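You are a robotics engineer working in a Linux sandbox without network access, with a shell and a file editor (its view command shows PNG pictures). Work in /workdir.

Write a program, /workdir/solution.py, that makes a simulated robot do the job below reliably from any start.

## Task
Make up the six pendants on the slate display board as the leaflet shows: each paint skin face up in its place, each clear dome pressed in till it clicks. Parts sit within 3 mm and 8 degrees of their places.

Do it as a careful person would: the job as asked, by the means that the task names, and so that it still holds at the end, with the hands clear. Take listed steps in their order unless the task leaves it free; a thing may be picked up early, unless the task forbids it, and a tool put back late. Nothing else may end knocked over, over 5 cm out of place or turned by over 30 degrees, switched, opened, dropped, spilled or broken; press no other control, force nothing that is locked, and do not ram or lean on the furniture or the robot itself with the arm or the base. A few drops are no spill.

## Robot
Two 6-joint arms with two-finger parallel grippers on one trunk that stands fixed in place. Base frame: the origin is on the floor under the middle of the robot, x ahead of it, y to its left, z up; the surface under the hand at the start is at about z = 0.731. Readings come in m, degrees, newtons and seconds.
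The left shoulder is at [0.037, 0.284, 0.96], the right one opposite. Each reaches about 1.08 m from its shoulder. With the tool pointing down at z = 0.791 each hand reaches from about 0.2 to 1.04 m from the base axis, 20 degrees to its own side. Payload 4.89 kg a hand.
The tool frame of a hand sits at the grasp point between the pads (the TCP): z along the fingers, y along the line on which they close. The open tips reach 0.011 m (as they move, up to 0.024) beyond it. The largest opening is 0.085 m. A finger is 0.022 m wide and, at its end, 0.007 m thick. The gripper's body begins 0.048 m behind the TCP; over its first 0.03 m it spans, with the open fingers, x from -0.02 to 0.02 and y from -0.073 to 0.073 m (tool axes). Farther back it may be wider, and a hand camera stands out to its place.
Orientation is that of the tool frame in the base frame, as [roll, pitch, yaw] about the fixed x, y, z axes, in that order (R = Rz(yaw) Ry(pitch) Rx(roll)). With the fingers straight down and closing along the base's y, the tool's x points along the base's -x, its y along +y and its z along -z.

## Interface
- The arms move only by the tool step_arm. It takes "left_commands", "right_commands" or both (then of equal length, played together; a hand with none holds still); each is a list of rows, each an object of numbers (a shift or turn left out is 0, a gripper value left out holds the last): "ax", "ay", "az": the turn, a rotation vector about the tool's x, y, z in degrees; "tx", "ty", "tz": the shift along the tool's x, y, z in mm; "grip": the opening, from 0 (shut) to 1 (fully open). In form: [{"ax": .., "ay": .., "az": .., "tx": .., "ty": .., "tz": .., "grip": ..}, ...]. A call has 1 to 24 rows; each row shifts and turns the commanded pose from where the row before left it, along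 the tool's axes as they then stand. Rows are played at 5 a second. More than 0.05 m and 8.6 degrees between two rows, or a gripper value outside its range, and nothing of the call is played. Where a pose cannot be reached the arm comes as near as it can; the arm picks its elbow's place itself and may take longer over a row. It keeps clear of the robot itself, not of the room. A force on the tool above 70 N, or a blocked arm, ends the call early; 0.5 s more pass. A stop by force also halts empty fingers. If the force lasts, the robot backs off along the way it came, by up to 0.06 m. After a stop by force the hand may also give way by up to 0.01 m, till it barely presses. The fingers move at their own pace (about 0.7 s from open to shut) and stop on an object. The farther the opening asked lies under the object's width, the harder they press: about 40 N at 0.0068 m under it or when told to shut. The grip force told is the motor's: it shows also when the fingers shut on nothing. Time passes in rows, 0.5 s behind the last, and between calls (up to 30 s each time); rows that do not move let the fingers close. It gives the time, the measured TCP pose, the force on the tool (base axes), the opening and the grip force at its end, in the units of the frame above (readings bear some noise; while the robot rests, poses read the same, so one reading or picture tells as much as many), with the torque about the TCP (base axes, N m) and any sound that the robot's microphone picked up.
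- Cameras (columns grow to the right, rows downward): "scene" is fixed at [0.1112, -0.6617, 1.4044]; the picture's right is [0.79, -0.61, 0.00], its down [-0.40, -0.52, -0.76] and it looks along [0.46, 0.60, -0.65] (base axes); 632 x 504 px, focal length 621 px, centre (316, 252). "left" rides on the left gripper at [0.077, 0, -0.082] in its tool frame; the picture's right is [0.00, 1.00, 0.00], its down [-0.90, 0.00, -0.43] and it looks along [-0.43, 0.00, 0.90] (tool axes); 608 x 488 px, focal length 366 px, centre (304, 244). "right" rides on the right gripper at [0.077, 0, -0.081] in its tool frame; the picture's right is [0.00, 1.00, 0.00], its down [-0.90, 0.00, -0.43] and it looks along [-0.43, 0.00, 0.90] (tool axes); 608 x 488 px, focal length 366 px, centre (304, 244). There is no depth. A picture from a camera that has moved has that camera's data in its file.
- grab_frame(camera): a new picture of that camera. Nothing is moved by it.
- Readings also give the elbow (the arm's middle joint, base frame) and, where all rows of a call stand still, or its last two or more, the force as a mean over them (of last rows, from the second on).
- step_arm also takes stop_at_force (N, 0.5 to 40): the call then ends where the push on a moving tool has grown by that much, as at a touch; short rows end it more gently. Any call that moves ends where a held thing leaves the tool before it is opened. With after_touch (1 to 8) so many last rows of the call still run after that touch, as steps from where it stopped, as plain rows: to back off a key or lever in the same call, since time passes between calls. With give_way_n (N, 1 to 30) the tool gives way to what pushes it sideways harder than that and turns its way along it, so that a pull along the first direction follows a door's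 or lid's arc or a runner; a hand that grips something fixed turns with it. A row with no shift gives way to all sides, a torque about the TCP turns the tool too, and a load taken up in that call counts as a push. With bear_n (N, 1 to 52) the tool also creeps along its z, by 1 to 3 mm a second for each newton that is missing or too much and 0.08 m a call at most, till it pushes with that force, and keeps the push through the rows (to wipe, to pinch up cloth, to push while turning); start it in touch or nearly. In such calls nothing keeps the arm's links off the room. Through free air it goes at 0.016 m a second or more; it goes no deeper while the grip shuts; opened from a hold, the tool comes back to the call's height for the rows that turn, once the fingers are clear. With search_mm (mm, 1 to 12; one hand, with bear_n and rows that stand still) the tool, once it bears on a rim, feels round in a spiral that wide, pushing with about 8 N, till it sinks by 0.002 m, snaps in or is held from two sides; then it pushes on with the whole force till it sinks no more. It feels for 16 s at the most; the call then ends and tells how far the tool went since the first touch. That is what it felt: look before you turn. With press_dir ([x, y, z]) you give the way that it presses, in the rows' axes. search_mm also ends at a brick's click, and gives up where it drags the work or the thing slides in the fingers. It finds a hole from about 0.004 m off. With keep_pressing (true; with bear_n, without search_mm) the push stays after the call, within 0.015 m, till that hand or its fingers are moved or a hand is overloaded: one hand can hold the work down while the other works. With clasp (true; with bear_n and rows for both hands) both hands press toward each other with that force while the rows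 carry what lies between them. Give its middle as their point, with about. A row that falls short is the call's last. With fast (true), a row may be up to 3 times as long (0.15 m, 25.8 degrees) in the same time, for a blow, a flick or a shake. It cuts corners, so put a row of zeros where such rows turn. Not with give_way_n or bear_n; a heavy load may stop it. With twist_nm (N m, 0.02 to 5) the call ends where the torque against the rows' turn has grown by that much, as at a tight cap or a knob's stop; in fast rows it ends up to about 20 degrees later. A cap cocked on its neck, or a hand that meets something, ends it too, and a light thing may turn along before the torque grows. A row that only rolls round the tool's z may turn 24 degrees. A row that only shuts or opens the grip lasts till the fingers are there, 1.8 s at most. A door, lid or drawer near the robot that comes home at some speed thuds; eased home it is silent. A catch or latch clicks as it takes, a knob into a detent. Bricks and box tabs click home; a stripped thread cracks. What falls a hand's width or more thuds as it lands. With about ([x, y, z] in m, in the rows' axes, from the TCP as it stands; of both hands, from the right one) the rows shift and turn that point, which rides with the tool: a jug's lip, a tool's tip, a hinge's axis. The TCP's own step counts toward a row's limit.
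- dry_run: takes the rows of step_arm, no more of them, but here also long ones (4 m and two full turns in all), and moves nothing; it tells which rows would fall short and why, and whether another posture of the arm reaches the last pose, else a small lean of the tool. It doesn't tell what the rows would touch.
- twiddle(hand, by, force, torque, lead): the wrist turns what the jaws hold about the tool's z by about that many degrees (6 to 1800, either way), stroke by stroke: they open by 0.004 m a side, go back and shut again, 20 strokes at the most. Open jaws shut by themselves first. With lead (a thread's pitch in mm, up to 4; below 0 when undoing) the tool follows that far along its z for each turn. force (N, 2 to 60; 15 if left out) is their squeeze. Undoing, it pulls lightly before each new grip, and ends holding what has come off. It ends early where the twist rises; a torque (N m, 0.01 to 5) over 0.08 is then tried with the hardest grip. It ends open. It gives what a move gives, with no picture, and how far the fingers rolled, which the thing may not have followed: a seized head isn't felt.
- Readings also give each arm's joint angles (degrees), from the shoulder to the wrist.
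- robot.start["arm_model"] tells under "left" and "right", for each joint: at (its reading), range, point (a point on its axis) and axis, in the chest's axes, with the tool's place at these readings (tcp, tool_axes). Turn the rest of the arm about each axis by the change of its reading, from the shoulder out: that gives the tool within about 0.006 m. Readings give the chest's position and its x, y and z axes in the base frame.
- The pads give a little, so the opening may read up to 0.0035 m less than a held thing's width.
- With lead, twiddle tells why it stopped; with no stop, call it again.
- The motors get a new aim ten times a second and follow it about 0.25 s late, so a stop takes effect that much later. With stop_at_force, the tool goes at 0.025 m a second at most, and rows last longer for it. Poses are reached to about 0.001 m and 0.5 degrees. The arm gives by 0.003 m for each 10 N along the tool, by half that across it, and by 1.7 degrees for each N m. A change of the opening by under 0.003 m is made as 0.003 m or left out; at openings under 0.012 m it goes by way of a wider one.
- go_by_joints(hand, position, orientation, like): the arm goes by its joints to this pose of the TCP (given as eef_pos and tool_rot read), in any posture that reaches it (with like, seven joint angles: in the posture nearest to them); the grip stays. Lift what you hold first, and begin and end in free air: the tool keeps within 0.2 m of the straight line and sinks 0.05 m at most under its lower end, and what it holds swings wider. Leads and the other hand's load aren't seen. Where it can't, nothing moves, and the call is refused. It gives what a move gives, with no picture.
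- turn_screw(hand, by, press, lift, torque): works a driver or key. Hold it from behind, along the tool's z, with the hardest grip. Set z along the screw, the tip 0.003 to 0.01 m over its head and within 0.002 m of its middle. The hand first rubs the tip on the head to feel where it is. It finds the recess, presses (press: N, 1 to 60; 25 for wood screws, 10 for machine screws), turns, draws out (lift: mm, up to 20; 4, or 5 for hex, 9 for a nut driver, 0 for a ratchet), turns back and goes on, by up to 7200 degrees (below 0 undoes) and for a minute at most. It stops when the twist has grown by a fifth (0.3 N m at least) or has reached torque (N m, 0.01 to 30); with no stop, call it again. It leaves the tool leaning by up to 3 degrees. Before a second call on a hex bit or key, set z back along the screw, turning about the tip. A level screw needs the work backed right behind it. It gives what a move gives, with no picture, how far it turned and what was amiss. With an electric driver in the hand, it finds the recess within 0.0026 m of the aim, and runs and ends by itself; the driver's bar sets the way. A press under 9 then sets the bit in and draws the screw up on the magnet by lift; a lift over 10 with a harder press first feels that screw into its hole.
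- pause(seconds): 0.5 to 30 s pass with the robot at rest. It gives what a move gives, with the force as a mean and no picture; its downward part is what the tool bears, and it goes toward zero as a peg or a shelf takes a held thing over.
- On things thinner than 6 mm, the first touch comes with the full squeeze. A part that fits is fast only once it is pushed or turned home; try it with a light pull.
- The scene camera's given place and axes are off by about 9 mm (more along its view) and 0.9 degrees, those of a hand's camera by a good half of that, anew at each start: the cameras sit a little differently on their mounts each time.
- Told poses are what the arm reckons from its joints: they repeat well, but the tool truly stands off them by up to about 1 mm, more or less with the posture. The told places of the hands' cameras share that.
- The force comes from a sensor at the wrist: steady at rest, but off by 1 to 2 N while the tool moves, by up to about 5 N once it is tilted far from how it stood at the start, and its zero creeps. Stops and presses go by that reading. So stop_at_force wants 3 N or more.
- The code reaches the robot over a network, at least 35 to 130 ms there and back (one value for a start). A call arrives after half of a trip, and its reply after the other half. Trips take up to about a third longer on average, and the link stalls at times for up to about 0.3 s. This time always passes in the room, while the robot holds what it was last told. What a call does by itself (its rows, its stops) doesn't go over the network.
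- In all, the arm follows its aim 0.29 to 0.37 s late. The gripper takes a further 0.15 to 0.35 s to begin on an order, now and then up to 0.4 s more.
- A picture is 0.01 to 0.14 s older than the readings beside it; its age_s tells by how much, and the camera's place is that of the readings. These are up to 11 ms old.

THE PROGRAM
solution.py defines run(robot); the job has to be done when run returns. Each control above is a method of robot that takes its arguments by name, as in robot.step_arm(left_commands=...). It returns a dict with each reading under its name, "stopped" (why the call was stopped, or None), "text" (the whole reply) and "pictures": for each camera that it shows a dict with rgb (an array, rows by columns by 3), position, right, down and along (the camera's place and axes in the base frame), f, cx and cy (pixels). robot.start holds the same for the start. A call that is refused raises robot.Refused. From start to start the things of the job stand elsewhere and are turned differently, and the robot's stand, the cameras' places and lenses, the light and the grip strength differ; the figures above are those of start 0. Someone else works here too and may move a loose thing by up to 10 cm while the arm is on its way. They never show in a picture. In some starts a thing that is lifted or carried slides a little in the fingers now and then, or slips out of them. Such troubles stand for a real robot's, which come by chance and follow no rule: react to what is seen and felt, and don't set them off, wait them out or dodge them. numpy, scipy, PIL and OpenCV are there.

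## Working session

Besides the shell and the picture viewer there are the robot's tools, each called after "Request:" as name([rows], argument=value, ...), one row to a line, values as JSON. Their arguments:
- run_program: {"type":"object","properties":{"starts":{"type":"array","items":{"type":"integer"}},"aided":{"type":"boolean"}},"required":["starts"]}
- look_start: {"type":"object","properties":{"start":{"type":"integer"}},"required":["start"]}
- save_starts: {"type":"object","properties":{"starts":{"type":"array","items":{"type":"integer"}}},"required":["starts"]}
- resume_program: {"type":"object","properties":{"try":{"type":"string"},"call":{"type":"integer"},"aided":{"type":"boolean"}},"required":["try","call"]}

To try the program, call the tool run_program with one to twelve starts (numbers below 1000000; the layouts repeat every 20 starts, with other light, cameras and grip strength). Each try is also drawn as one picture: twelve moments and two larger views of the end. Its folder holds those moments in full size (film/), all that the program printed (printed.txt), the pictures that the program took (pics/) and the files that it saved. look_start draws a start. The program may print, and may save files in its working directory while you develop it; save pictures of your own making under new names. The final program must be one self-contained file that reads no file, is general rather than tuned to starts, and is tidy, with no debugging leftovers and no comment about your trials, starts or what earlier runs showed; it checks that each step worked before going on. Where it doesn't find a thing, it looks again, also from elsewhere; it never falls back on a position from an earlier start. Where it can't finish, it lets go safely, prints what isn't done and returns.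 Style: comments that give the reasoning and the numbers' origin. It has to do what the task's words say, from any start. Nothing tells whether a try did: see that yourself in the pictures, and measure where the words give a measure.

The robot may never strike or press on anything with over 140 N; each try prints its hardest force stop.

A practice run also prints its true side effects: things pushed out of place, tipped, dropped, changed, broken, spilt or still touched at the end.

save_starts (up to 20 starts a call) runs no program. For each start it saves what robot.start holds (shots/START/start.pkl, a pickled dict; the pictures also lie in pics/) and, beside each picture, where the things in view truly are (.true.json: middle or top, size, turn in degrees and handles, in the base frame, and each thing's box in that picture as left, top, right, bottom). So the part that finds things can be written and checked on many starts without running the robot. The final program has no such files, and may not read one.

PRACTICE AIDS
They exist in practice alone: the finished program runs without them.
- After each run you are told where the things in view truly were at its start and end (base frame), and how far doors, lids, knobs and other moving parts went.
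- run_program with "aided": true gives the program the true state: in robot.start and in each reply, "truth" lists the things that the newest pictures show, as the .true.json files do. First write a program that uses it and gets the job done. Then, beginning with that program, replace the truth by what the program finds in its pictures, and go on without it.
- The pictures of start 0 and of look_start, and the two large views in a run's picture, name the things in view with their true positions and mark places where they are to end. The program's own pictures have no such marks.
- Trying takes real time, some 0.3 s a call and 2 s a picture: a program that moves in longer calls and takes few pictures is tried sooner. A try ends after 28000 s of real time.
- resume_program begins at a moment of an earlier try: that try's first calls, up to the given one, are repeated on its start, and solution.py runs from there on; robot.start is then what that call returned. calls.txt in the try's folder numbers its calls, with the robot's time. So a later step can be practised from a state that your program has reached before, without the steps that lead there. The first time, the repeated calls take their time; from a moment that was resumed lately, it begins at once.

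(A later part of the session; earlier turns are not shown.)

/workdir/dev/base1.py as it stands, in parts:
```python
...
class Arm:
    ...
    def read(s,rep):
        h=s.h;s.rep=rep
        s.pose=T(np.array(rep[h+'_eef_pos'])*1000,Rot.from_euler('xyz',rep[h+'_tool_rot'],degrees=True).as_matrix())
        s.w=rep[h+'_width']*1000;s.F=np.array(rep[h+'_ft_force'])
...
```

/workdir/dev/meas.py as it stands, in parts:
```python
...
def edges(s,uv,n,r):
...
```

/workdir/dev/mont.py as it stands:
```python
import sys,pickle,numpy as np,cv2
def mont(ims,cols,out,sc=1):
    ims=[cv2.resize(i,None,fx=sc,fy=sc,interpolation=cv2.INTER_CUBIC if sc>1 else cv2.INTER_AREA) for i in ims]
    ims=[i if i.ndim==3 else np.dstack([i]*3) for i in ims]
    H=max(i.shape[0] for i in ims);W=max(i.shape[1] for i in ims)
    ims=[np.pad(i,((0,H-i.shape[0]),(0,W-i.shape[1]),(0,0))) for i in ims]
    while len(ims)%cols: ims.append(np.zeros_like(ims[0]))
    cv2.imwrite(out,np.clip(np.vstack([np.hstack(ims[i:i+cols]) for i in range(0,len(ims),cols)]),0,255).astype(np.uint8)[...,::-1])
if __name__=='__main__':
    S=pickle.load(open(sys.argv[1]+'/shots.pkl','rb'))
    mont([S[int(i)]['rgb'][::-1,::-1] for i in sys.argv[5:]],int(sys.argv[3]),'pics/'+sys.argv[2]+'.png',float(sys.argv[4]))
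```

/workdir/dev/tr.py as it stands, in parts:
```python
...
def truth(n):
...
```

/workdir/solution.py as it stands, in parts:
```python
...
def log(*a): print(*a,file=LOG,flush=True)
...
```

View /workdir/pics/a.png

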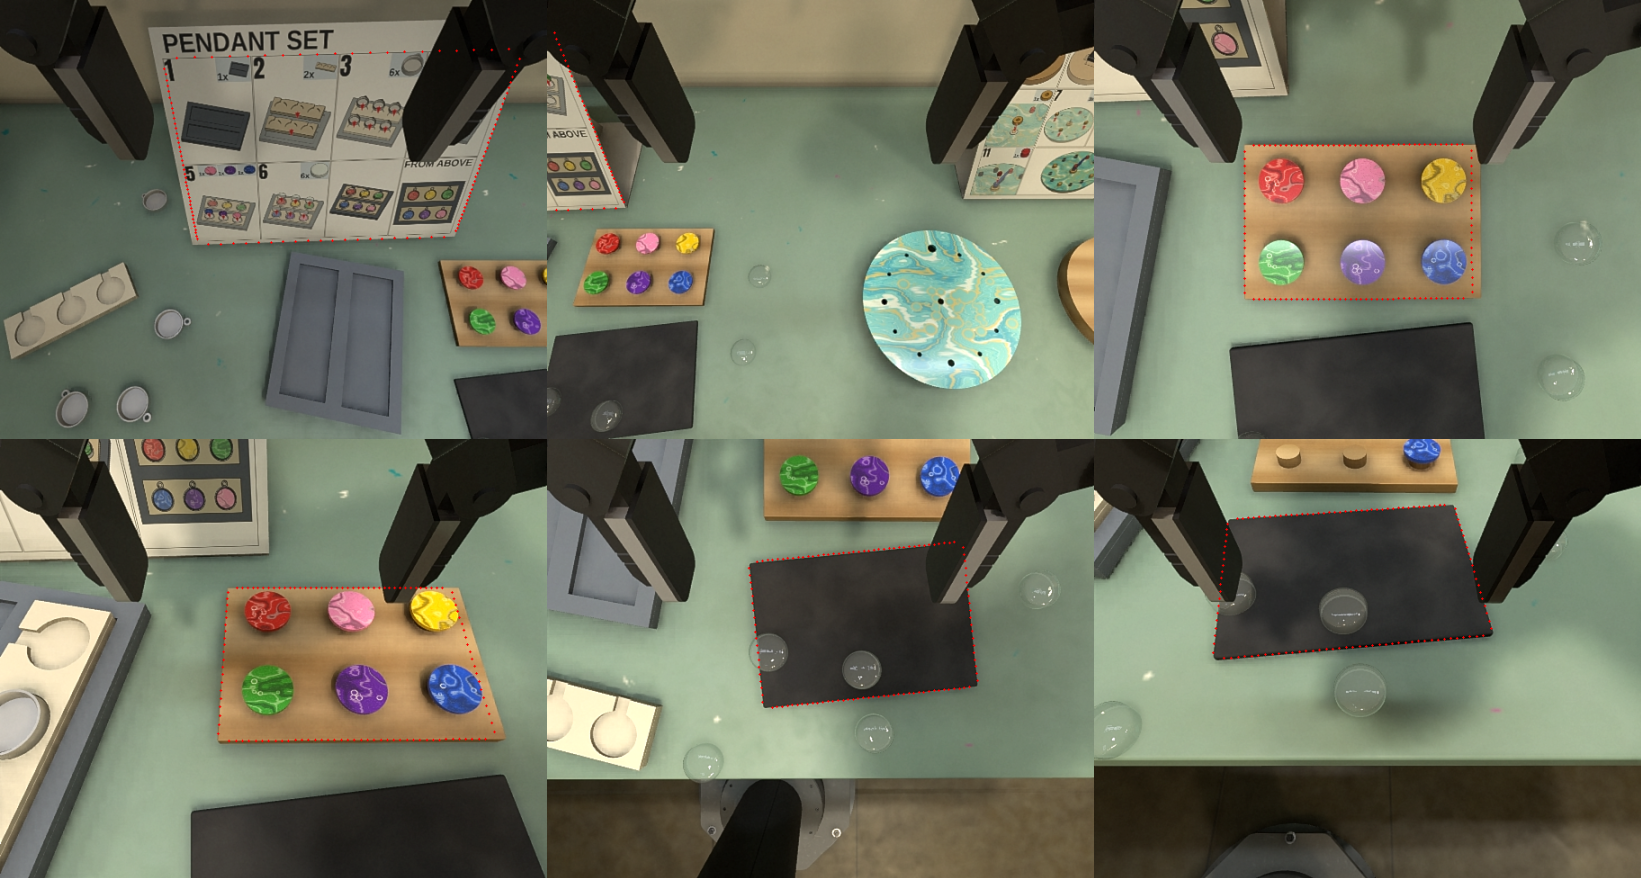

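```bash
mkdir -p /workdir/src && cd /workdir && cat > src/p1.py <<'E'
"""Make up the six pendants on the slate display board.

The hands map the table with their cameras, calibrate those on a thing of known
shape, and then follow the leaflet: strips, bezels, paint skins, domes. Each part
goes through one loop: find it, measure it, grip it, measure it in the fingers,
seat it by feel, and look whether it sits. What goes wrong on the way only sends
the part round that loop again.

Lengths are in mm, angles in degrees and forces in N. A pose is a 4 x 4 matrix,
in the base frame unless said otherwise.
"""
import itertools

import cv2
import numpy as np
from numpy.linalg import inv, norm
from scipy import ndimage
from scipy.spatial.transform import Rotation


# ------------------------------------------------------------------ geometry

def pose(at=(0, 0, 0), turn=(0, 0, 0)):
    """The pose with this origin and this rotation vector."""
    matrix = np.eye(4)
    matrix[:3, :3] = cv2.Rodrigues(np.radians(np.asarray(turn, float)))[0]
    matrix[:3, 3] = at
    return matrix


def flat(x, y, z, yaw=0):
    return pose((x, y, z), (0, 0, yaw))


def raised(where, height):
    return pose((0, 0, height)) @ where


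def apply(where, points):
    return np.asarray(points, float) @ where[:3, :3].T + where[:3, 3]


def offset(start, end):
    """Shift and rotation vector from one pose to another, in the axes of the first."""
    step = inv(start) @ end
    return np.r_[step[:3, 3], Rotation.from_matrix(step[:3, :3]).as_rotvec(degrees=True)]


def nudged(where, step):
    """The reverse of offset."""
    return where @ pose(step[:3], step[3:])


def apart(one, other):
    """Distance between two poses as seen from above."""
    return norm(one[:2, 3] - other[:2, 3])


def yaw_of(where):
    return np.degrees(np.arctan2(-where[0, 1], where[1, 1]))


def tilt_of(where):
    return np.degrees(np.arccos(min(1.0, abs(where[2, 2]))))


def wrapped(angle):
    return (angle + 180) % 360 - 180


def unit(vectors):
    return vectors / (norm(vectors, axis=-1, keepdims=True) + 1e-12)


# -------------------------------------------------------------------- shapes
# An edge is sampled as rows of point, tangent and facing; a sample can be seen
# from the side that it faces. A facing is given as (outward, upward).
# All sizes were measured on the kit, by fitting these edges to close pictures.

TOP, OUTSIDE, INSIDE = (0, 1), (1, -0.15), (-1, -0.15)


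def line(start, end, z, facing=TOP):
    """Samples of a level straight edge, with its outside to the right."""
    start, end = np.array([*start, z], float), np.array([*end, z], float)
    count = max(3, int(norm(end - start) / 4))
    along = unit(end - start)
    points = start + np.outer((np.arange(count) + 0.5) / count, end - start)
    faces = [along[1] * facing[0], -along[0] * facing[0], facing[1]]
    return np.c_[points, np.tile([*along, *faces], (count, 1))]


def rectangle(length, width, z, facing=TOP, y=0):
    corners = np.array([(-1, -1), (1, -1), (1, 1), (-1, 1)]) * (length / 2, width / 2) + (0, y)
    return np.vstack([line(corners[i - 1], corners[i], z, facing) for i in range(4)])


def circle(radius, z, facing=TOP, centre=(0, 0), arc=(0, 360), count=60):
    angle = np.radians(arc[0] + (arc[1] - arc[0]) * (np.arange(count) + 0.5) / count)
    cos, sin, one = np.cos(angle), np.sin(angle), np.ones(count)
    return np.c_[centre[0] + radius * cos, centre[1] + radius * sin, z * one,
                 -sin, cos, 0 * one, facing[0] * cos, facing[0] * sin, facing[1] * one]


class Shape:
    """A kind of thing. Its origin lies in the middle of its foot.

    outline holds the edges, all at one height, by which it is searched for;
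    details are further edges that help to measure it.
    """

    def __init__(self, name, size, outline, *details):
        self.name, self.outline = name, outline
        self.edges = np.vstack([outline, *details])
        self.length, self.width, self.height = size
        self.round = self.length == self.width
        if self.round:
            rim = circle(self.width / 2, 0, count=20)[:, :2]
        else:
            rim = np.array([(-1, -1), (1, -1), (1, 1), (-1, 1)]) * size[:2] / 2
        self.hull = np.array([(x, y, z) for x, y in rim for z in (0, self.height)])

    def distance(self, points):
        """Signed distance of points, given in the shape's frame, from its solid hull."""
        above = abs(points[:, 2] - self.height / 2) - self.height / 2
        if self.round:
            beyond = np.c_[norm(points[:, :2], axis=1) - self.width / 2, above]
        else:
            beyond = np.c_[abs(points[:, :2]) - (self.length / 2, self.width / 2), above]
        return norm(np.maximum(beyond, 0), axis=1) + np.minimum(beyond.max(axis=1), 0)


# Seats in the frame of what holds them. Slots and loops point along +y.
RECESSES = [flat(0, 40, 13), flat(0, -40, 13)]
POCKETS = [flat(x, -4, 10) for x in (-58, 0, 58)]
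SKIN_SEAT, DOME_SEAT = flat(0, 0, 3), flat(0, 0, 7)

BOARD = Shape("board", (210, 170, 18),
              np.vstack([rectangle(210, 170, 18)]
                        + [rectangle(177.2, 59.2, 18, y=y) for y in (40, -40)]),
              rectangle(210, 170, 0, OUTSIDE))
STRIP = Shape("strip", (176, 58, 14),
              np.vstack([line((-88, 29), (-88, -29), 14), line((-88, -29), (88, -29), 14),
                         line((88, -29), (88, 29), 14)]
                        + [line((min(88, x + 22), 29), (max(-88, x - 22), 29), 14)
                           for x in (-87, -29, 29, 87)]
                        + [circle(20.6, 14, centre=(x, -4), arc=(112, 428), count=30)
                           for x in (-58, 0, 58)]),
              *[line((x + side, 17), (x + side, 28), 14)
                for x in (-58, 0, 58) for side in (-6.25, 6.25)])
LOOP = np.vstack([circle(5, 4.5, centre=(0, 24.4), arc=(-20, 200), count=12),
                  circle(2.8, 4.5, centre=(0, 24.4), count=10)])
BEZEL = Shape("bezel", (40, 40, 12), circle(20, 12), circle(18.45, 12),
              circle(17.5, 3, (-1, 0)), circle(20, 0, OUTSIDE), LOOP)
SKIN = Shape("skin", (34, 34, 4), circle(17, 4))
# Clear glass shows only its silhouette: the foot in front, the shoulder behind.
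DOME = Shape("dome", (34.6, 34.6, 15), circle(17.3, 0, (1, 0), count=90),
             circle(17.3, 10, (-1, 0), count=90))
REST = Shape("skin rest", (188, 124, 10), rectangle(188, 124, 10))
MAT = Shape("mat", (199, 135, 6), rectangle(199, 135, 6, (-1, 0)), rectangle(199, 135, 0, (1, 0)))
POST_HEIGHT = 19  # the skins lie on posts, this far above the table
LEAFLET_WIDTH, LEAFLET_DEPTH, LEAFLET_HEIGHT = 424, 165, 275  # a wedge that leans back by 30

# The leaflet's view from above, with the loops up: rows from the top, then from the left.
COLOURS = [("red", "yellow", "green"), ("blue", "purple", "pink")]
# Hue of each paint, and of the wooden rest, as the hand cameras show it.
HUES = {"red": 2, "yellow": 47, "green": 115, "blue": 218, "purple": 272, "pink": 335}
WOOD_HUE = 32
E
cat > src/p2.py <<'E'


# -------------------------------------------------------------------- vision

def tip_of(opening):
    """How far the tips stand beyond the TCP. They swing on links; fitted to touches."""
    return np.sqrt(57.5 ** 2 - (opening / 2 - 5.6) ** 2) - 33.3


def sample(image, pixels):
    """The image's values at an array of fractional (column, row) places."""
    grid = pixels.reshape(len(pixels), -1, 2).astype(np.float32)
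    values = cv2.remap(image, grid, None, cv2.INTER_LINEAR)
    return values.reshape(pixels.shape[:-1] + image.shape[2:])


def greenness(logs):
    return logs[..., 1] - (logs[..., 0] + logs[..., 2]) / 2


class View:
    """One picture of a hand's camera."""

    DARK = 20  # grey levels added before the logarithm, so that grain in the dark stays small

    def __init__(self, picture, arm):
        self.arm, self.tool, self.rgb = arm, arm.pose, picture["rgb"]
        self.told = pose(np.array(picture["position"]) * 1000)
        axes = np.transpose([picture[axis] for axis in ("right", "down", "along")])
        self.told[:3, :3] = Rotation.from_matrix(axes).as_matrix()
        self.focus = picture["f"]
        self.centre = np.array([picture["cx"], picture["cy"]]) - 0.5
        # In logarithms an edge is as strong in shadow as in light.
        self.logs = np.log(cv2.GaussianBlur(self.rgb.astype(np.float32), (0, 0), 0.7) + self.DARK)
        self.grain = max(0.003, np.median(norm(np.diff(self.logs[::4], axis=1), axis=2)))
        self.clear = np.zeros(self.rgb.shape[:2], np.uint8)
        self.clear[4:-4, 4:-4] = 1
        # Boxes round each finger and its links; wider while the camera's place is unsure.
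        half, tip, spare = arm.opening / 2, tip_of(arm.opening), 1 if arm.calibrated else 6
        for depth, across, along in ((11, (half, half + 9), (tip - 40, tip)),
                                     (9, (half + 5, half + 16), (tip - 40, tip - 5)),
                                     (19, (half - 1, half + 32), (-50, tip - 38))):
            for side in (-1, 1):
                box = itertools.product((-depth - spare, depth + spare),
                                        (side * (across[0] - spare), side * (across[1] + spare)),
                                        (along[0], along[1] + spare))
                self.blank(self.clear, apply(self.tool, list(box)))

    @property
    def camera(self):
        return self.told @ self.arm.mount_error

    @property
    def eye(self):
        return self.camera[:3, 3]

    def project(self, points, camera=None):
        camera = self.camera if camera is None else camera
        local = (points - camera[:3, 3]) @ camera[:3, :3]
        return self.centre + self.focus * local[..., :2] / np.maximum(local[..., 2:], 5)

    def blank(self, mask, points):
        """Strike the convex hull of these points from a mask."""
        cv2.fillConvexPoly(mask, cv2.convexHull(np.int32(np.round(self.project(points)))), 0)

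    def without(self, things):
        """This view with these things masked, for measuring what lies behind them."""
        other = object.__new__(View)
        other.__dict__.update(self.__dict__)
        mask = np.ones_like(self.clear)
        for thing in things:
            self.blank(mask, apply(thing.pose, thing.shape.hull))
        other.clear = self.clear & cv2.erode(mask, np.ones((7, 7), np.uint8))
        return other

    def shows(self, points):
        return sample(self.clear, self.project(points)) > 0

    def colour(self, where, radius, z):
        """Median colour on a disc about a pose's axis: hue, saturation and logarithms."""
        points = apply(where, np.vstack([circle(radius * share, z, count=30)[:, :3]
                                         for share in (0.3, 0.6, 0.8, 1)]))
        shown = self.shows(points)
        logs = np.median(sample(self.logs, self.project(points[shown | ~shown.any()])), axis=0)
        rgb = np.maximum(np.exp(logs) - self.DARK, 1)
        hue, saturation, _ = cv2.cvtColor(rgb[None, None], cv2.COLOR_RGB2HSV)[0, 0]
        return hue, saturation, logs


class Trace:
    """Where a view shows the edges that are expected at a pose.

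    slide lets the whole pattern shift by so many pixels first, which keeps
    single samples from settling on a parallel edge. window is how far, in
    pixels, each sample then looks for itself.
    """

    STEP = 0.5  # pixels between the samples across an edge

    def __init__(self, view, edges, where, window=0.7, slide=0):
        points = apply(where, edges[:, :3])
        facing = np.sum(edges[:, 6:] @ where[:3, :3].T * (view.eye - points), axis=1) > 0
        used = facing & view.shows(points)
        self.view, self.points = view, edges[used, :3]
        self.share, self.score = used.sum() / max(1, facing.sum()), 0.0
        self.usable = used.sum() >= 8
        if not self.usable:
            return
        pixels = view.project(points[used])
        along = unit(view.project(apply(where, self.points + 0.1 * edges[used, 3:6])) - pixels)
        self.normals = along[:, ::-1] * (1, -1)
        reach = np.ceil(slide + 2 * window + 2)
        across = np.arange(-reach, reach + 0.1, self.STEP)
        patch = sample(view.logs, pixels[:, None, None]
                       + across[:, None, None] * self.normals[:, None, None]
                       + np.array([-1.5, 0, 1.5])[:, None] * along[:, None, None])
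        profile = patch.mean(axis=2)
        slope = norm(profile[:, 2:] - profile[:, :-2], axis=2) + 1e-9
        sideways = norm(patch[:, 1:-1, 2] - patch[:, 1:-1, 0], axis=2) / 3
        across = across[1:-1]
        # An edge counts fully once it stands clear of the grain and runs the right way.
        merit = slope ** 2 / (slope ** 2 + view.grain ** 2 + 4 * sideways ** 2)
        rows, expected = np.arange(len(pixels)), np.zeros(len(pixels))
        if slide:
            ridge = merit * (slope / ndimage.maximum_filter1d(slope, 7, axis=1)) ** 2
            shifts = np.mgrid[-slide:slide + 1, -slide:slide + 1].reshape(2, -1).T
            moves = shifts[norm(shifts, axis=1) <= slide] @ self.normals.T
            cells = np.round((moves - across[0]) / self.STEP).astype(int)
            expected = moves[np.argmax(ridge[rows, cells].sum(axis=1))]
        crest = np.zeros(slope.shape, bool)
        crest[:, 1:-1] = (slope[:, 1:-1] >= slope[:, :-2]) & (slope[:, 1:-1] > slope[:, 2:])
        liking = crest * merit * np.exp(-0.5 * ((across - expected[:, None]) / (1.5 * window)) ** 2)
        best = np.clip(np.argmax(liking, axis=1), 1, len(across) - 2)
        before, peak, after = (slope[rows, best + i] for i in (-1, 0, 1))
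        vertex = (after - before) / np.maximum(2 * (2 * peak - before - after), 1e-9)
        found = across[best] + self.STEP * np.clip(vertex, -1, 1)
        self.targets = pixels + found[:, None] * self.normals
        self.weights = (crest * merit)[rows, best] * np.exp(-0.5 * ((found - expected) / window) ** 2)
        self.score = float(self.weights.mean())

    def misfit(self, where, camera=None):
        """Weighted distances from the edges. Errors along an edge are not independent,
        so that a view counts like 40 samples with 0.3 pixels of noise."""
        pixels = self.view.project(apply(where, self.points), camera)
        scale = np.sqrt(self.weights * min(1, 40 / len(pixels))) / 0.3
        return scale * np.sum((pixels - self.targets) * self.normals, axis=1)


def improve(residuals, values):
    """One Gauss-Newton step."""
    now = residuals(values)
    slopes = np.transpose([(residuals(values + step) - now) / 0.01
                           for step in 0.01 * np.eye(len(values))])
    return values - np.linalg.lstsq(slopes, now, rcond=None)[0]


# How far a fit may stray from its guess: shifts and turns in the thing's own axes.
LYING = np.array([20, 20, 1.0, 0.3, 0.3, 20])
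LEVEL = np.array([20, 20, 15, 0.5, 0.5, 20])
FREE = np.array([20, 20, 15, 15, 15, 20])


def fit(views, edges, guess, leeway, slide=4):
    """The pose near a guess at which the edges lie on those of the views, and a
    score from 0 to 1: the share of them that the worst view bears out."""
    step = np.zeros(6)
    for window in (2, 1.5, 1.2, 1, 0.7, 0.7):
        traces = [Trace(view, edges, nudged(guess, step), window, slide) for view in views]
        traces, slide = [trace for trace in traces if trace.usable], 0
        if not traces:
            return guess, 0.0
        step = improve(lambda s: np.concatenate(
            [trace.misfit(nudged(guess, s)) for trace in traces] + [s / leeway]), step)
    return nudged(guess, step), min(trace.score for trace in traces)


class Plan:
    """A view redrawn from straight above, true to scale for one height."""

    def __init__(self, view, z, cell):
        height = view.eye[2] - z
        # Beyond some 50 degrees from the vertical, things are too distorted to be matched.
        steps = np.arange(-1.2 * height, 1.2 * height, cell)
        grid = np.stack(np.broadcast_arrays(view.eye[0] + steps[:, None],
                                            view.eye[1] + steps[None], z), axis=-1)
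        pixels = view.project(grid)
        clear = cv2.erode(sample(view.clear, pixels), np.ones((3, 3), np.uint8))
        left, top, width, depth = cv2.boundingRect(clear)
        crop = np.s_[top:top + max(depth, 3), left:left + max(width, 3)]
        self.grid, self.cell, clear = grid[crop], cell, clear[crop]
        blur = max(0.3, 0.5 * cell * view.focus / height)
        logs = sample(cv2.GaussianBlur(view.logs, (0, 0), blur), pixels[crop])
        dx, dy = cv2.Scharr(logs, -1, 0, 1), cv2.Scharr(logs, -1, 1, 0)
        energy = np.sum(dx * dx + dy * dy, axis=2)
        floor = 3 * np.median(energy[clear > 0]) + 1e-6 if clear.any() else 1
        # Edge directions as doubled angles, so that it doesn't matter which side is brighter.
        doubled = np.dstack([np.sum(dx * dx - dy * dy, axis=2), np.sum(2 * dx * dy, axis=2)])
        self.field = np.float32(doubled * (clear / (energy + floor))[..., None])

    def directions(self):
        """The yaws, modulo 90, along which much straight edge runs."""
        smooth = cv2.GaussianBlur(self.field, (0, 0), 2)
        angle = np.degrees(np.arctan2(smooth[..., 1], smooth[..., 0])) / 2
        votes = np.bincount(np.int32(np.round(angle)).ravel() % 90,
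                            norm(smooth, axis=2).ravel() ** 4, 90)
        votes = ndimage.gaussian_filter1d(votes, 0.7, mode="wrap")
        peaks = np.flatnonzero(votes == ndimage.maximum_filter1d(votes, 5, mode="wrap"))
        return peaks[np.argsort(-votes[peaks])][:7]

    def matches(self, outline, yaws, least, most):
        """Poses, the best first, at which an outline agrees with the edge directions."""
        half = int(norm(outline[:, :2], axis=1).max() / self.cell) + 2
        padded = np.pad(self.field, ((half, half), (half, half), (0, 0)))
        scores = []
        for yaw in yaws:
            turn = flat(0, 0, 0, yaw)
            cells = np.int32(np.round(apply(turn, outline[:, :3]) / self.cell)) + half
            tx, ty, _ = apply(turn, outline[:, 3:6]).T
            pattern = np.zeros((2 * half + 1, 2 * half + 1, 2), np.float32)
            np.add.at(pattern, (cells[:, 0], cells[:, 1]), np.c_[ty * ty - tx * tx, -2 * tx * ty])
            scores.append(cv2.matchTemplate(padded, pattern, cv2.TM_CCORR) / len(outline))
        best, which = np.max(scores, axis=0), np.argmax(scores, axis=0)
        peaks = np.argwhere((best > least) & (best == ndimage.maximum_filter(best, half)))
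        peaks = sorted(map(tuple, peaks), key=lambda peak: -best[peak])[:most]
        return [flat(*(self.grid[peak] - (0, 0, outline[0, 2])), yaws[which[peak]])
                for peak in peaks]


def turned_to_loop(views, where):
    """A bezel's pose, turned about its axis to where the views show the loop, and how well."""
    def agreement(yaw):
        return np.mean([Trace(view, LOOP, where @ flat(0, 0, 0, yaw), 1).score for view in views])

    yaw = max(range(0, 360, 3), key=agreement)
    return where @ flat(0, 0, 0, yaw), agreement(yaw)
E
cat > dev/build.sh <<'E'
#!/bin/bash
# usage: build.sh [extra files...]
cd /workdir; cat src/p[0-9].py > dev/sol.py; cat dev/sol.py "$@" > solution.py
E
chmod +x dev/build.sh; cat src/p[0-9].py > dev/sol.py
cat > dev/off.py <<'E'
import pickle,sys,time
from sol import *
from mont import mont
np.set_printoptions(precision=2,suppress=True,linewidth=170)
cv2.setNumThreads(1)
class FA:
    def __init__(s,cal=np.zeros(6),c=False): s.mount_error=pose(cal[:3],cal[3:]);s.calibrated=c
def mk(s,a):
    a.pose=pose(s['tcp'][0]*1000);a.pose[:3,:3]=s['tcp'][1];a.opening=s['width']*1000
    return View(s,a)
def draw(v,items,sc=1,box=None,mask=True,gain=1.3):
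    im=np.clip(v.rgb*gain,0,255).astype(np.uint8)
    if mask: im[cv2.morphologyEx(v.clear,cv2.MORPH_GRADIENT,np.ones((2,2),np.uint8))>0]=(0,120,255)
    im=cv2.resize(im,None,fx=sc,fy=sc,interpolation=cv2.INTER_CUBIC)
    for e,w,*lab in items:
        t=Trace(v,e,w)
        if not t.usable: continue
        uv=v.project(apply(w,t.points))
        for u,k in zip(uv,t.weights): cv2.circle(im,tuple(np.round((u+.5)*sc-.5).astype(int)),1 if sc>1 else 0,(255,0,0) if k<.4 else (255,255,0),-1)
        if lab: cv2.putText(im,lab[0],tuple((uv.mean(0)*sc+[-20,-18]).astype(int)),0,.4,(255,80,255),1)
    if box:
        c=(v.project(apply(items[0][1],[[0,0,5]]))[0]*sc).astype(int);im=np.pad(im,((box,box),(box,box),(0,0)))[max(0,c[1]):c[1]+2*box,max(0,c[0]):c[0]+2*box]
    return im
E
cat > dev/t1.py <<'E'
from off import *
A={'left':FA(np.array([2.8,3.7,7.6,0.24,0.49,-0.29]),True),'right':FA(np.array([-1.6,0.2,-2.6,-0.25,-0.35,-0.05]),True)}
S=pickle.load(open('runs/008_start0/shots.pkl','rb'));V=[mk(s,A[s['hand']]) for s in S]
ims=[]
def go(idx,sh,g,lee=FREE,show=1,**k):
    for i in idx+([idx] if len(idx)>1 else []):
        vs=[V[j] for j in np.atleast_1d(i)];t=time.time()
        w,s=fit(vs,sh.edges,g,lee,6);print(sh.name,i,w[:3,3],'yaw %.1f tilt %.1f score %.2f  %.0fms'%(yaw_of(w),tilt_of(w),s,1000*(time.time()-t)))
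    for v in vs[-show:]: ims.append(draw(v,[(sh.edges,w)],**(dict(sc=3,box=200) if sh.round else dict(sc=.66))))
go([0,1,2],STRIP,flat(352,114,731,-104))
go([10,11,12],BEZEL,flat(558,333.7,731,-169))
go([32,33,34],SKIN,flat(564,-104,750,-90))
go([52,53,54],DOME,flat(335,-175,731,-90),show=3)
go([20],BEZEL,flat(539.5,50,754,-10))
go([41],SKIN,flat(539.5,49,757,-10))
go([9],STRIP,flat(540,53,744,-10))
go([5],BOARD,flat(547,93,731,-10))
go([14],BEZEL,flat(558,333.7,811,-169))
go([56],DOME,flat(335,-175.8,811,-169))
mont(ims,4,'pics/a.png')
E
python3 dev/t1.py
```

```text
strip 0 [352.76 113.67 731.37] yaw -104.2 tilt 0.1 score 0.93  9ms
strip 1 [352.4  113.78 731.02] yaw -104.2 tilt 0.1 score 0.90  8ms
strip 2 [352.27 113.73 731.05] yaw -104.2 tilt 0.0 score 0.87  7ms
strip [0, 1, 2] [352.35 113.75 731.08] yaw -104.2 tilt 0.2 score 0.74  22ms
bezel 10 [558.36 332.89 730.02] yaw -169.8 tilt 2.1 score 0.87  8ms
bezel 11 [558.08 333.08 730.27] yaw -169.5 tilt 1.4 score 0.78  8ms
bezel 12 [558.12 333.41 730.87] yaw -169.5 tilt 0.6 score 0.68  8ms
bezel [10, 11, 12] [558.12 333.3  730.7 ] yaw -169.5 tilt 0.9 score 0.68  21ms
skin 32 [ 564.7  -103.9   747.42] yaw -90.0 tilt 7.1 score 0.88  4ms
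skin 33 [ 563.52 -104.21  750.39] yaw -90.0 tilt 0.4 score 0.71  4ms
skin 34 [ 564.14 -104.05  749.75] yaw -90.0 tilt 0.2 score 0.84  4ms
skin [32, 33, 34] [ 563.54 -104.11  750.44] yaw -88.9 tilt 0.5 score 0.70  10ms
dome 52 [ 333.89 -174.76  732.81] yaw -90.2 tilt 6.2 score 0.81  5ms
dome 53 [ 335.45 -174.45  730.22] yaw -90.0 tilt 1.9 score 0.83  5ms
dome 54 [ 336.17 -174.49  729.64] yaw -90.0 tilt 1.6 score 0.79  5ms
dome [52, 53, 54] [ 334.76 -174.6   731.22] yaw -89.1 tilt 4.5 score 0.72  13ms
bezel 20 [537.92  49.77 753.46] yaw -9.8 tilt 0.6 score 0.83  8ms
skin 41 [538.88  50.16 757.2 ] yaw -10.0 tilt 0.4 score 0.68  4ms
strip 9 [540.12  53.87 743.97] yaw -10.4 tilt 0.1 score 0.92  9ms
board 5 [547.24  93.48 730.91] yaw -9.9 tilt 0.7 score 0.39  12ms
bezel 14 [558.35 332.64 808.72] yaw -169.1 tilt 1.5 score 0.56  7ms
dome 56 [ 335.67 -174.5   809.96] yaw -169.0 tilt 1.1 score 0.77  5ms
```

View /workdir/pics/a.png

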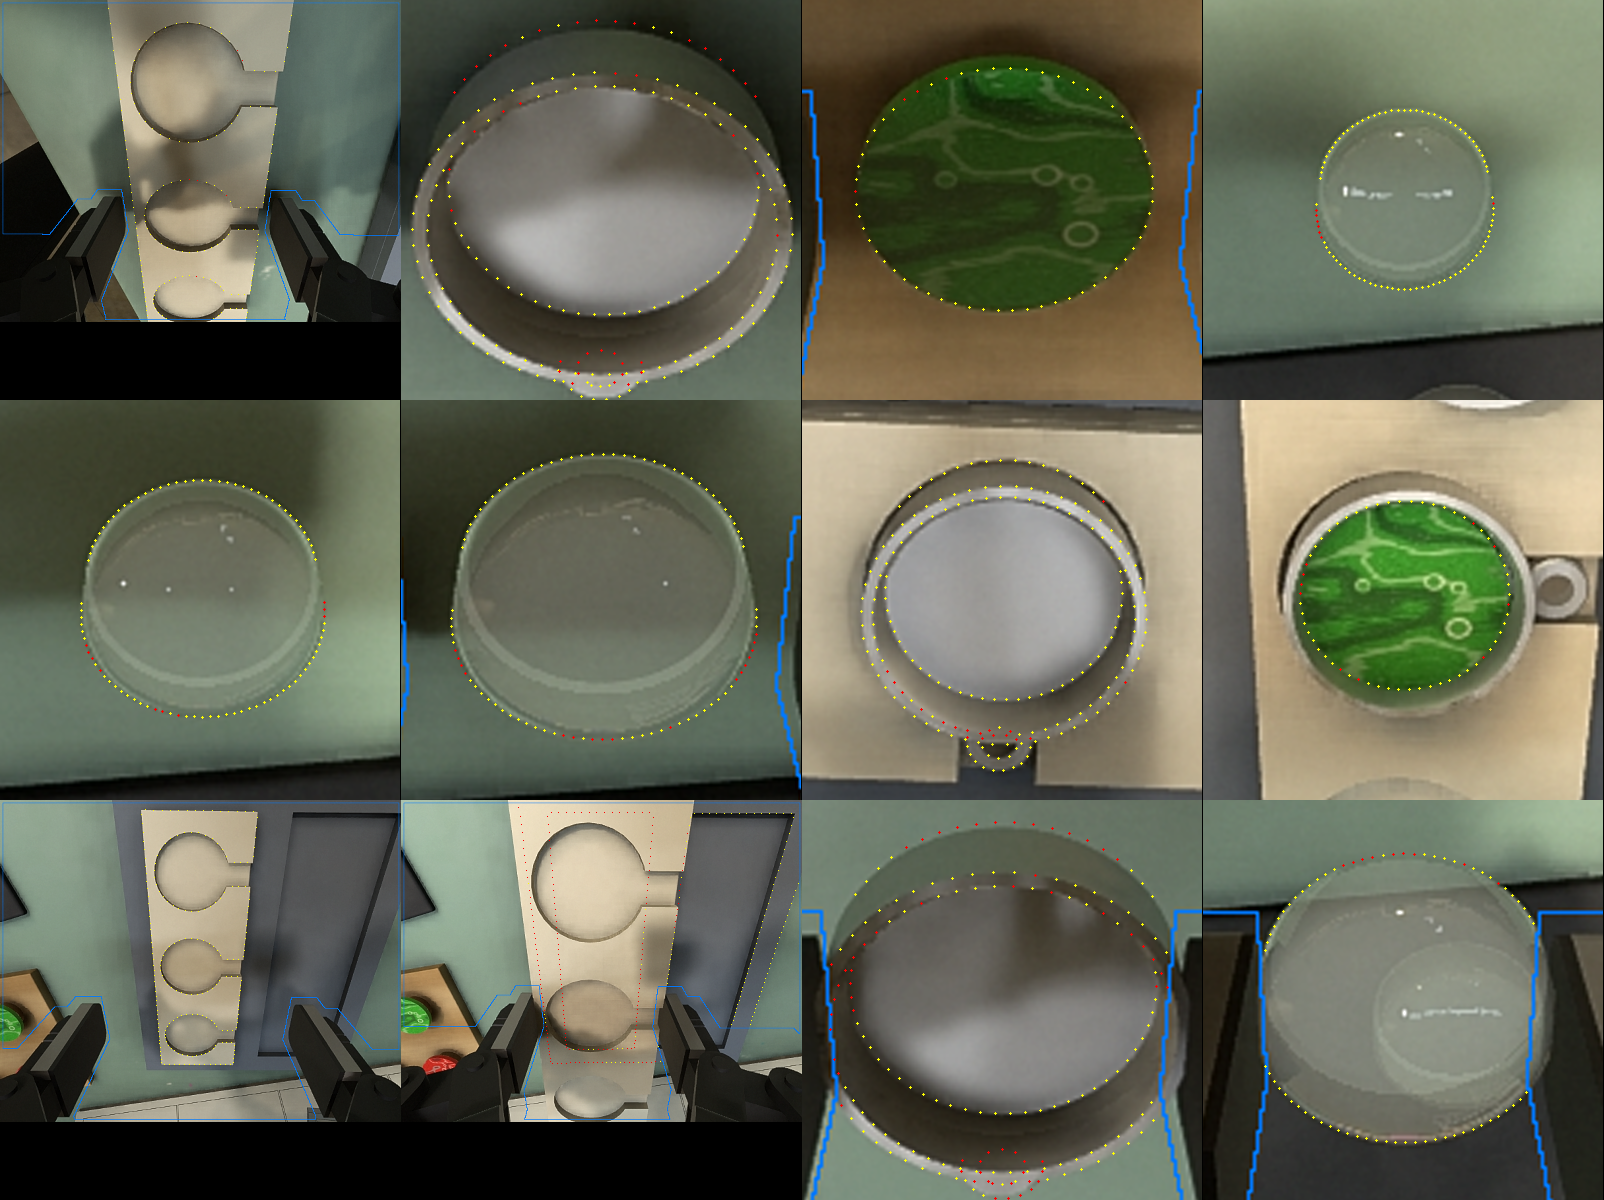

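```bash
cd /workdir && cat > dev/t2.py <<'E'
from off import *
A={'left':FA(np.array([2.8,3.7,7.6,0.24,0.49,-0.29]),True),'right':FA(np.array([-1.6,0.2,-2.6,-0.25,-0.35,-0.05]),True)}
S=pickle.load(open('runs/008_start0/shots.pkl','rb'));V=[mk(s,A[s['hand']]) for s in S]
S3=pickle.load(open('runs/003_start0/shots.pkl','rb'));W=[mk(s,A[s['hand']]) for s in S3]
ims=[]
def go(groups,model,d,sh,show):
    d=np.array(d,float);d0=d.copy();n=len(d)
    items=[]
    for vs,g in groups:
        for v in vs:
            w,s=fit([v],model(d),g,np.array([9,9,.01,.01,.01,9]),5)
            if s>.3: items.append((v,w))
    x=np.r_[d,np.zeros(2*len(items))]
    P=lambda x,i:pose((*x[n+2*i:n+2*i+2],0))@items[i][1]
    for win in(2,2,1.5,1,1,.7,.7,.7):
        E=model(x[:n]);tr=[Trace(v,E,P(x,i),win) for i,(v,w) in enumerate(items)]
        sel=[[np.argmin(norm(E[:,:3]-p,axis=1)) for p in t.points] for t in tr]
        def res(x):
            E=model(x[:n]);o=[(x[:n]-d0)/3]
            for i,t in enumerate(tr): t.points=E[sel[i],:3];o.append(t.misfit(P(x,i)))
            return np.concatenate(o)
        x=improve(res,x)
    print(sh,x[:n],np.array([t.score for t in tr]));print(np.array([P(x,i)[:2,3] for i in range(len(items))]).T)
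    for i in show: ims.append(draw(items[i][0],[(model(x[:n]),P(x,i))],sc=3,box=200))
go([(V[10:14]+W[11:14],flat(558,333.3,731,-169.5)),(V[21:24],flat(458,365.7,731,140))],lambda d:np.vstack([circle(d[0],d[1]),circle(d[2],d[1]),circle(d[3],d[4],(-1,0)),circle(d[5],d[6],OUTSIDE),circle(d[7],d[8],centre=(0,d[9]),arc=(-20,200),count=12),circle(d[10],d[8],centre=(0,d[9]),count=10)]),[20,11.5,18.45,17.5,3,19.7,1,5,4.5,24.4,2.8],'bezel',[0,2,4,-1])
go([(V[52:56]+W[17:21],flat(335,-175,731))],lambda d:np.vstack([circle(d[0],d[1],(1,0)),circle(d[2],d[3],(-1,0))]),[17.3,0.5,17.5,10.5],'dome',[0,2,5,6])
go([(V[32:36]+W[14:17],flat(564,-104,750)),(V[42:45]+W[14:17],flat(564,-166,750))],lambda d:np.vstack([circle(d[0],d[1]),circle(d[2],d[3],OUTSIDE)]),[17,4,17,0],'skin',[0,2,5,6])
mont(ims,4,'pics/a.png')
E
python3 dev/t2.py
```

```text
Traceback (most recent call last):
  File "/workdir/dev/t2.py", line 4, in <module>
    S3=pickle.load(open('runs/003_start0/shots.pkl','rb'));W=[mk(s,A[s['hand']]) for s in S3]
                                                                   ~^^^^^^^^^^^
KeyError: 'scene'
```

View /workdir/pics/a.png

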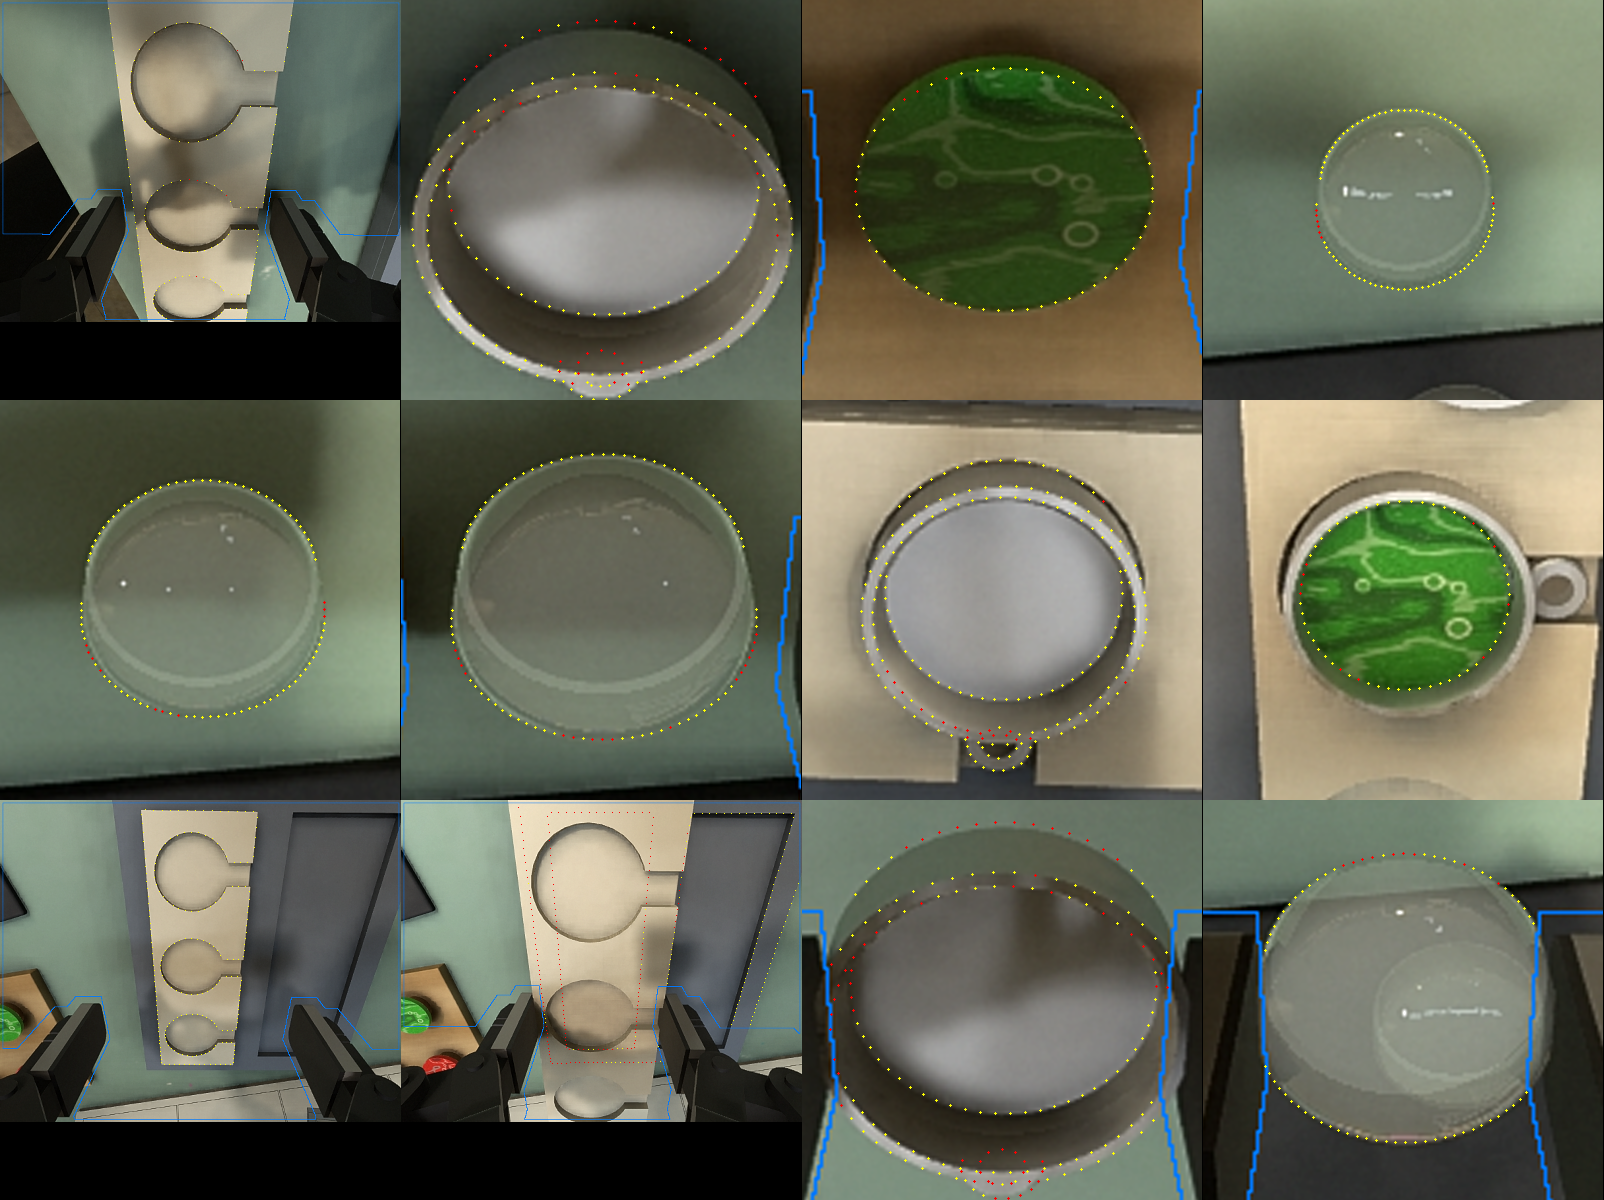

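```bash
cd /workdir && sed -i 's/for s in S3\]/for s in S3[:21]]/; s/mont(ims,4,.pics\/a.png.)/mont(ims,4,"pics\/a.png",.75)/' dev/t2.py && python3 dev/t2.py
```

```text
bezel [20.02 11.92 18.46 17.49  3.56 19.94  1.96  5.32  4.29 24.4   2.74] [0.89 0.87 0.81 0.74 0.85 0.81 0.72 0.91 0.87 0.85]
[[558.22 557.95 558.06 558.35 557.03 556.91 557.84 457.28 457.43 457.31]
 [333.57 333.68 333.58 333.62 333.88 333.67 333.68 365.39 365.33 365.6 ]]
dome [17.7  -0.5  17.32  8.43] [0.76 0.84 0.85 0.89 0.5  0.74 0.92 0.72]
[[ 335.48  336.01  336.31  336.23  335.07  334.84  335.88  335.61]
 [-174.43 -174.49 -174.6  -175.25 -172.44 -174.21 -174.66 -173.84]]
skin [17.03  3.68 16.85  0.48] [0.78 0.76 0.82 0.83 0.88 0.78 0.82 0.79 0.78 0.84 0.95 0.93 0.86]
[[ 563.69  564.01  564.12  564.16  564.03  563.87  564.49  564.13  564.11  564.68  564.28  564.16  564.85]
 [-103.95 -104.17 -104.09 -103.38 -104.08 -104.28 -103.53 -166.24 -165.99 -166.19 -166.22 -166.37 -165.87]]
```

```bash
cd /workdir && python3 - <<'E'
import re
s=open('src/p1.py').read()
s=s.replace('''LOOP = np.vstack([circle(5, 4.5, centre=(0, 24.4), arc=(-20, 200), count=12),
                  circle(2.8, 4.5, centre=(0, 24.4), count=10)])''','''LOOP = np.vstack([circle(5.3, 4.3, centre=(0, 24.4), arc=(-20, 200), count=12),
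                  circle(2.75, 4.3, centre=(0, 24.4), count=10)])''')
s=s.replace("circle(17.5, 3, (-1, 0)), circle(20, 0, OUTSIDE), LOOP)","circle(17.5, 3.5, (-1, 0)), circle(20, 2, OUTSIDE), LOOP)")
s=s.replace('circle(17, 4))','circle(17, 3.8), circle(17, 0.6, OUTSIDE))')
s=s.replace('''circle(17.3, 0, (1, 0), count=90),
             circle(17.3, 10, (-1, 0), count=90))''','''circle(17.6, 0, (1, 0), count=90),
             circle(17.4, 9.5, (-1, 0), count=90))''')
open('src/p1.py','w').write(s)
s=open('src/p2.py').read()
s=s.replace("(19, (half - 1, half + 32), (-50, tip - 38))","(15, (half + 3, half + 26), (-60, tip - 42))").replace("(9, (half + 5, half + 16), (tip - 40, tip - 5))","(8, (half + 5, half + 16), (tip - 42, tip - 8))")
open('src/p2.py','w').write(s)
E
cat src/p[0-9].py > dev/sol.py
cat > dev/t3.py <<'E'
from off import *
import glob
from tr import truth
rows=[];big=[]
for n in range(20,40):
    S=pickle.load(open(glob.glob(f'runs/00[56]_start{n}/shots.pkl')[0],'rb'));ts=truth(n)
    z=[t for t in ts if 'board' in t['name']][0]['foot_top_z'][0]*1000
    def lab(w,r=16):
        d=[np.hypot(*(np.array(t['centre'][:2])*1000-w[:2,3])) for t in ts];i=np.argmin(d);return ts[i]['name'] if d[i]<r else '?'
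    for k,s in enumerate(S):
        if s['hand']=='scene': continue
        v=mk(s,FA());t0=time.time()
        plan=Plan(v,z+13,2.5);D=plan.directions()
        for sh in(BOARD,STRIP,REST,MAT):
            for g in plan.matches(sh.outline,[d+q for d in D for q in range(0,360 if sh is STRIP else 180,90)],.25,2):
                w,sc=fit([v],sh.edges,g,LEVEL);h,sat,l=v.colour(w,25,sh.height)
                big.append((n,k,sh.name,lab(w),sc,Trace(v,sh.edges,w).share,w[2,3]-z,h,sat,l.mean()-np.median(v.logs[v.clear>0])))
        t1=time.time()
        plan=Plan(v,z+12,1.2);c=[]
        for r in(17,18.5,20):
            for g in plan.matches(circle(r,0),[0],.3,20):
                if all(apart(g,o)>8 for o in c): c.append(g)
        t2=time.time()
        for g in c:
            o={}
            for sh,h,f in((DOME,5,1),(BEZEL,10,0),(SKIN,4,19)):
                p=v.eye+(g[:3,3]-v.eye)*(z+f+h-v.eye[2])/(g[2,3]-v.eye[2])
                o[sh.name]=fit([v],sh.edges[:-22] if sh is BEZEL else sh.edges,flat(p[0],p[1],z+f),np.array([20,20,5,3,3,1]),3)
            h,sat,l=v.colour(g,11,0)
            ring=sample(v.logs,v.project(apply(g,circle(27,0)[:,:3])))
            pts=v.project(apply(g,np.vstack([circle(r,0)[:,:3] for r in(4,7,10)])))
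            tex=np.median(norm(sample(v.logs,pts+[.5,0])-sample(v.logs,pts-[.5,0]),axis=1)+norm(sample(v.logs,pts+[0,.5])-sample(v.logs,pts-[0,.5]),axis=1))/2
            loop=turned_to_loop([v],o['bezel'][0])[1] if o['bezel'][1]>.4 else 0
            u=v.project(g[:3,3]).astype(int);crop=np.pad(v.rgb,((32,32),(32,32),(0,0)))[max(0,u[1]):max(0,u[1])+64,max(0,u[0]):max(0,u[0])+64]
            rows.append(dict(n=n,k=k,lab=lab(g,20),xy=g[:2,3],dome=o['dome'][1],bezel=o['bezel'][1],skin=o['skin'][1],hue=h,sat=sat,l=l,out=np.median(ring,0),tex=tex,grain=v.grain,loop=loop,crop=crop,share=v.shows(apply(g,circle(22,0)[:,:3])).mean()))
    print(n,'%.2f %.2f %.2f'%(t1-t0,t2-t1,time.time()-t2),end='; ')
pickle.dump((rows,big),open('/tmp/feat.pkl','wb'))
E
python3 dev/t3.py; cat > dev/t4.py <<'E'
from off import *
rows,big=pickle.load(open('/tmp/feat.pkl','rb'))
pc=lambda a:np.percentile(a,[0,3,20,50,80,97,100])
for sh in('board','strip','skin rest','mat'):
    for name,f in(('true',lambda b:sh in b[3]),('other',lambda b:sh not in b[3] and b[4]>.45)):
        B=np.array([b[4:] for b in big if b[2]==sh and f(b) and b[5]>.6])
        if len(B): print(sh,name,len(B),'score',pc(B[:,0]),'dz',pc(B[:,2]).round(),'hue',pc(B[:,3]).round(),'\n    sat',pc(B[:,4]),'lum',pc(B[:,5]))
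for l in sorted({r['lab'] for r in rows}):
    R=[r for r in rows if r['lab']==l and r['share']>.95]
    if not R: continue
    print(l,len(R))
    print('  ',*[f"{k} {np.percentile([r[k] for r in R],[2,15,50,85,98])}" for k in('dome','bezel','skin','loop')])
    print('  ',*[f"{k} {np.percentile([r[k]*(100 if k=='tex' else 1) for r in R],[0,15,50,85,100])}" for k in('hue','sat','tex')])
E
python3 dev/t4.py
```

```text
bash:  2366 Killed                     python3 dev/t3.py
Traceback (most recent call last):
  File "/workdir/dev/t4.py", line 2, in <module>
    rows,big=pickle.load(open('/tmp/feat.pkl','rb'))
                         ~~~~^^^^^^^^^^^^^^^^^^^^^^
FileNotFoundError: [Errno 2] No such file or directory: '/tmp/feat.pkl'
```

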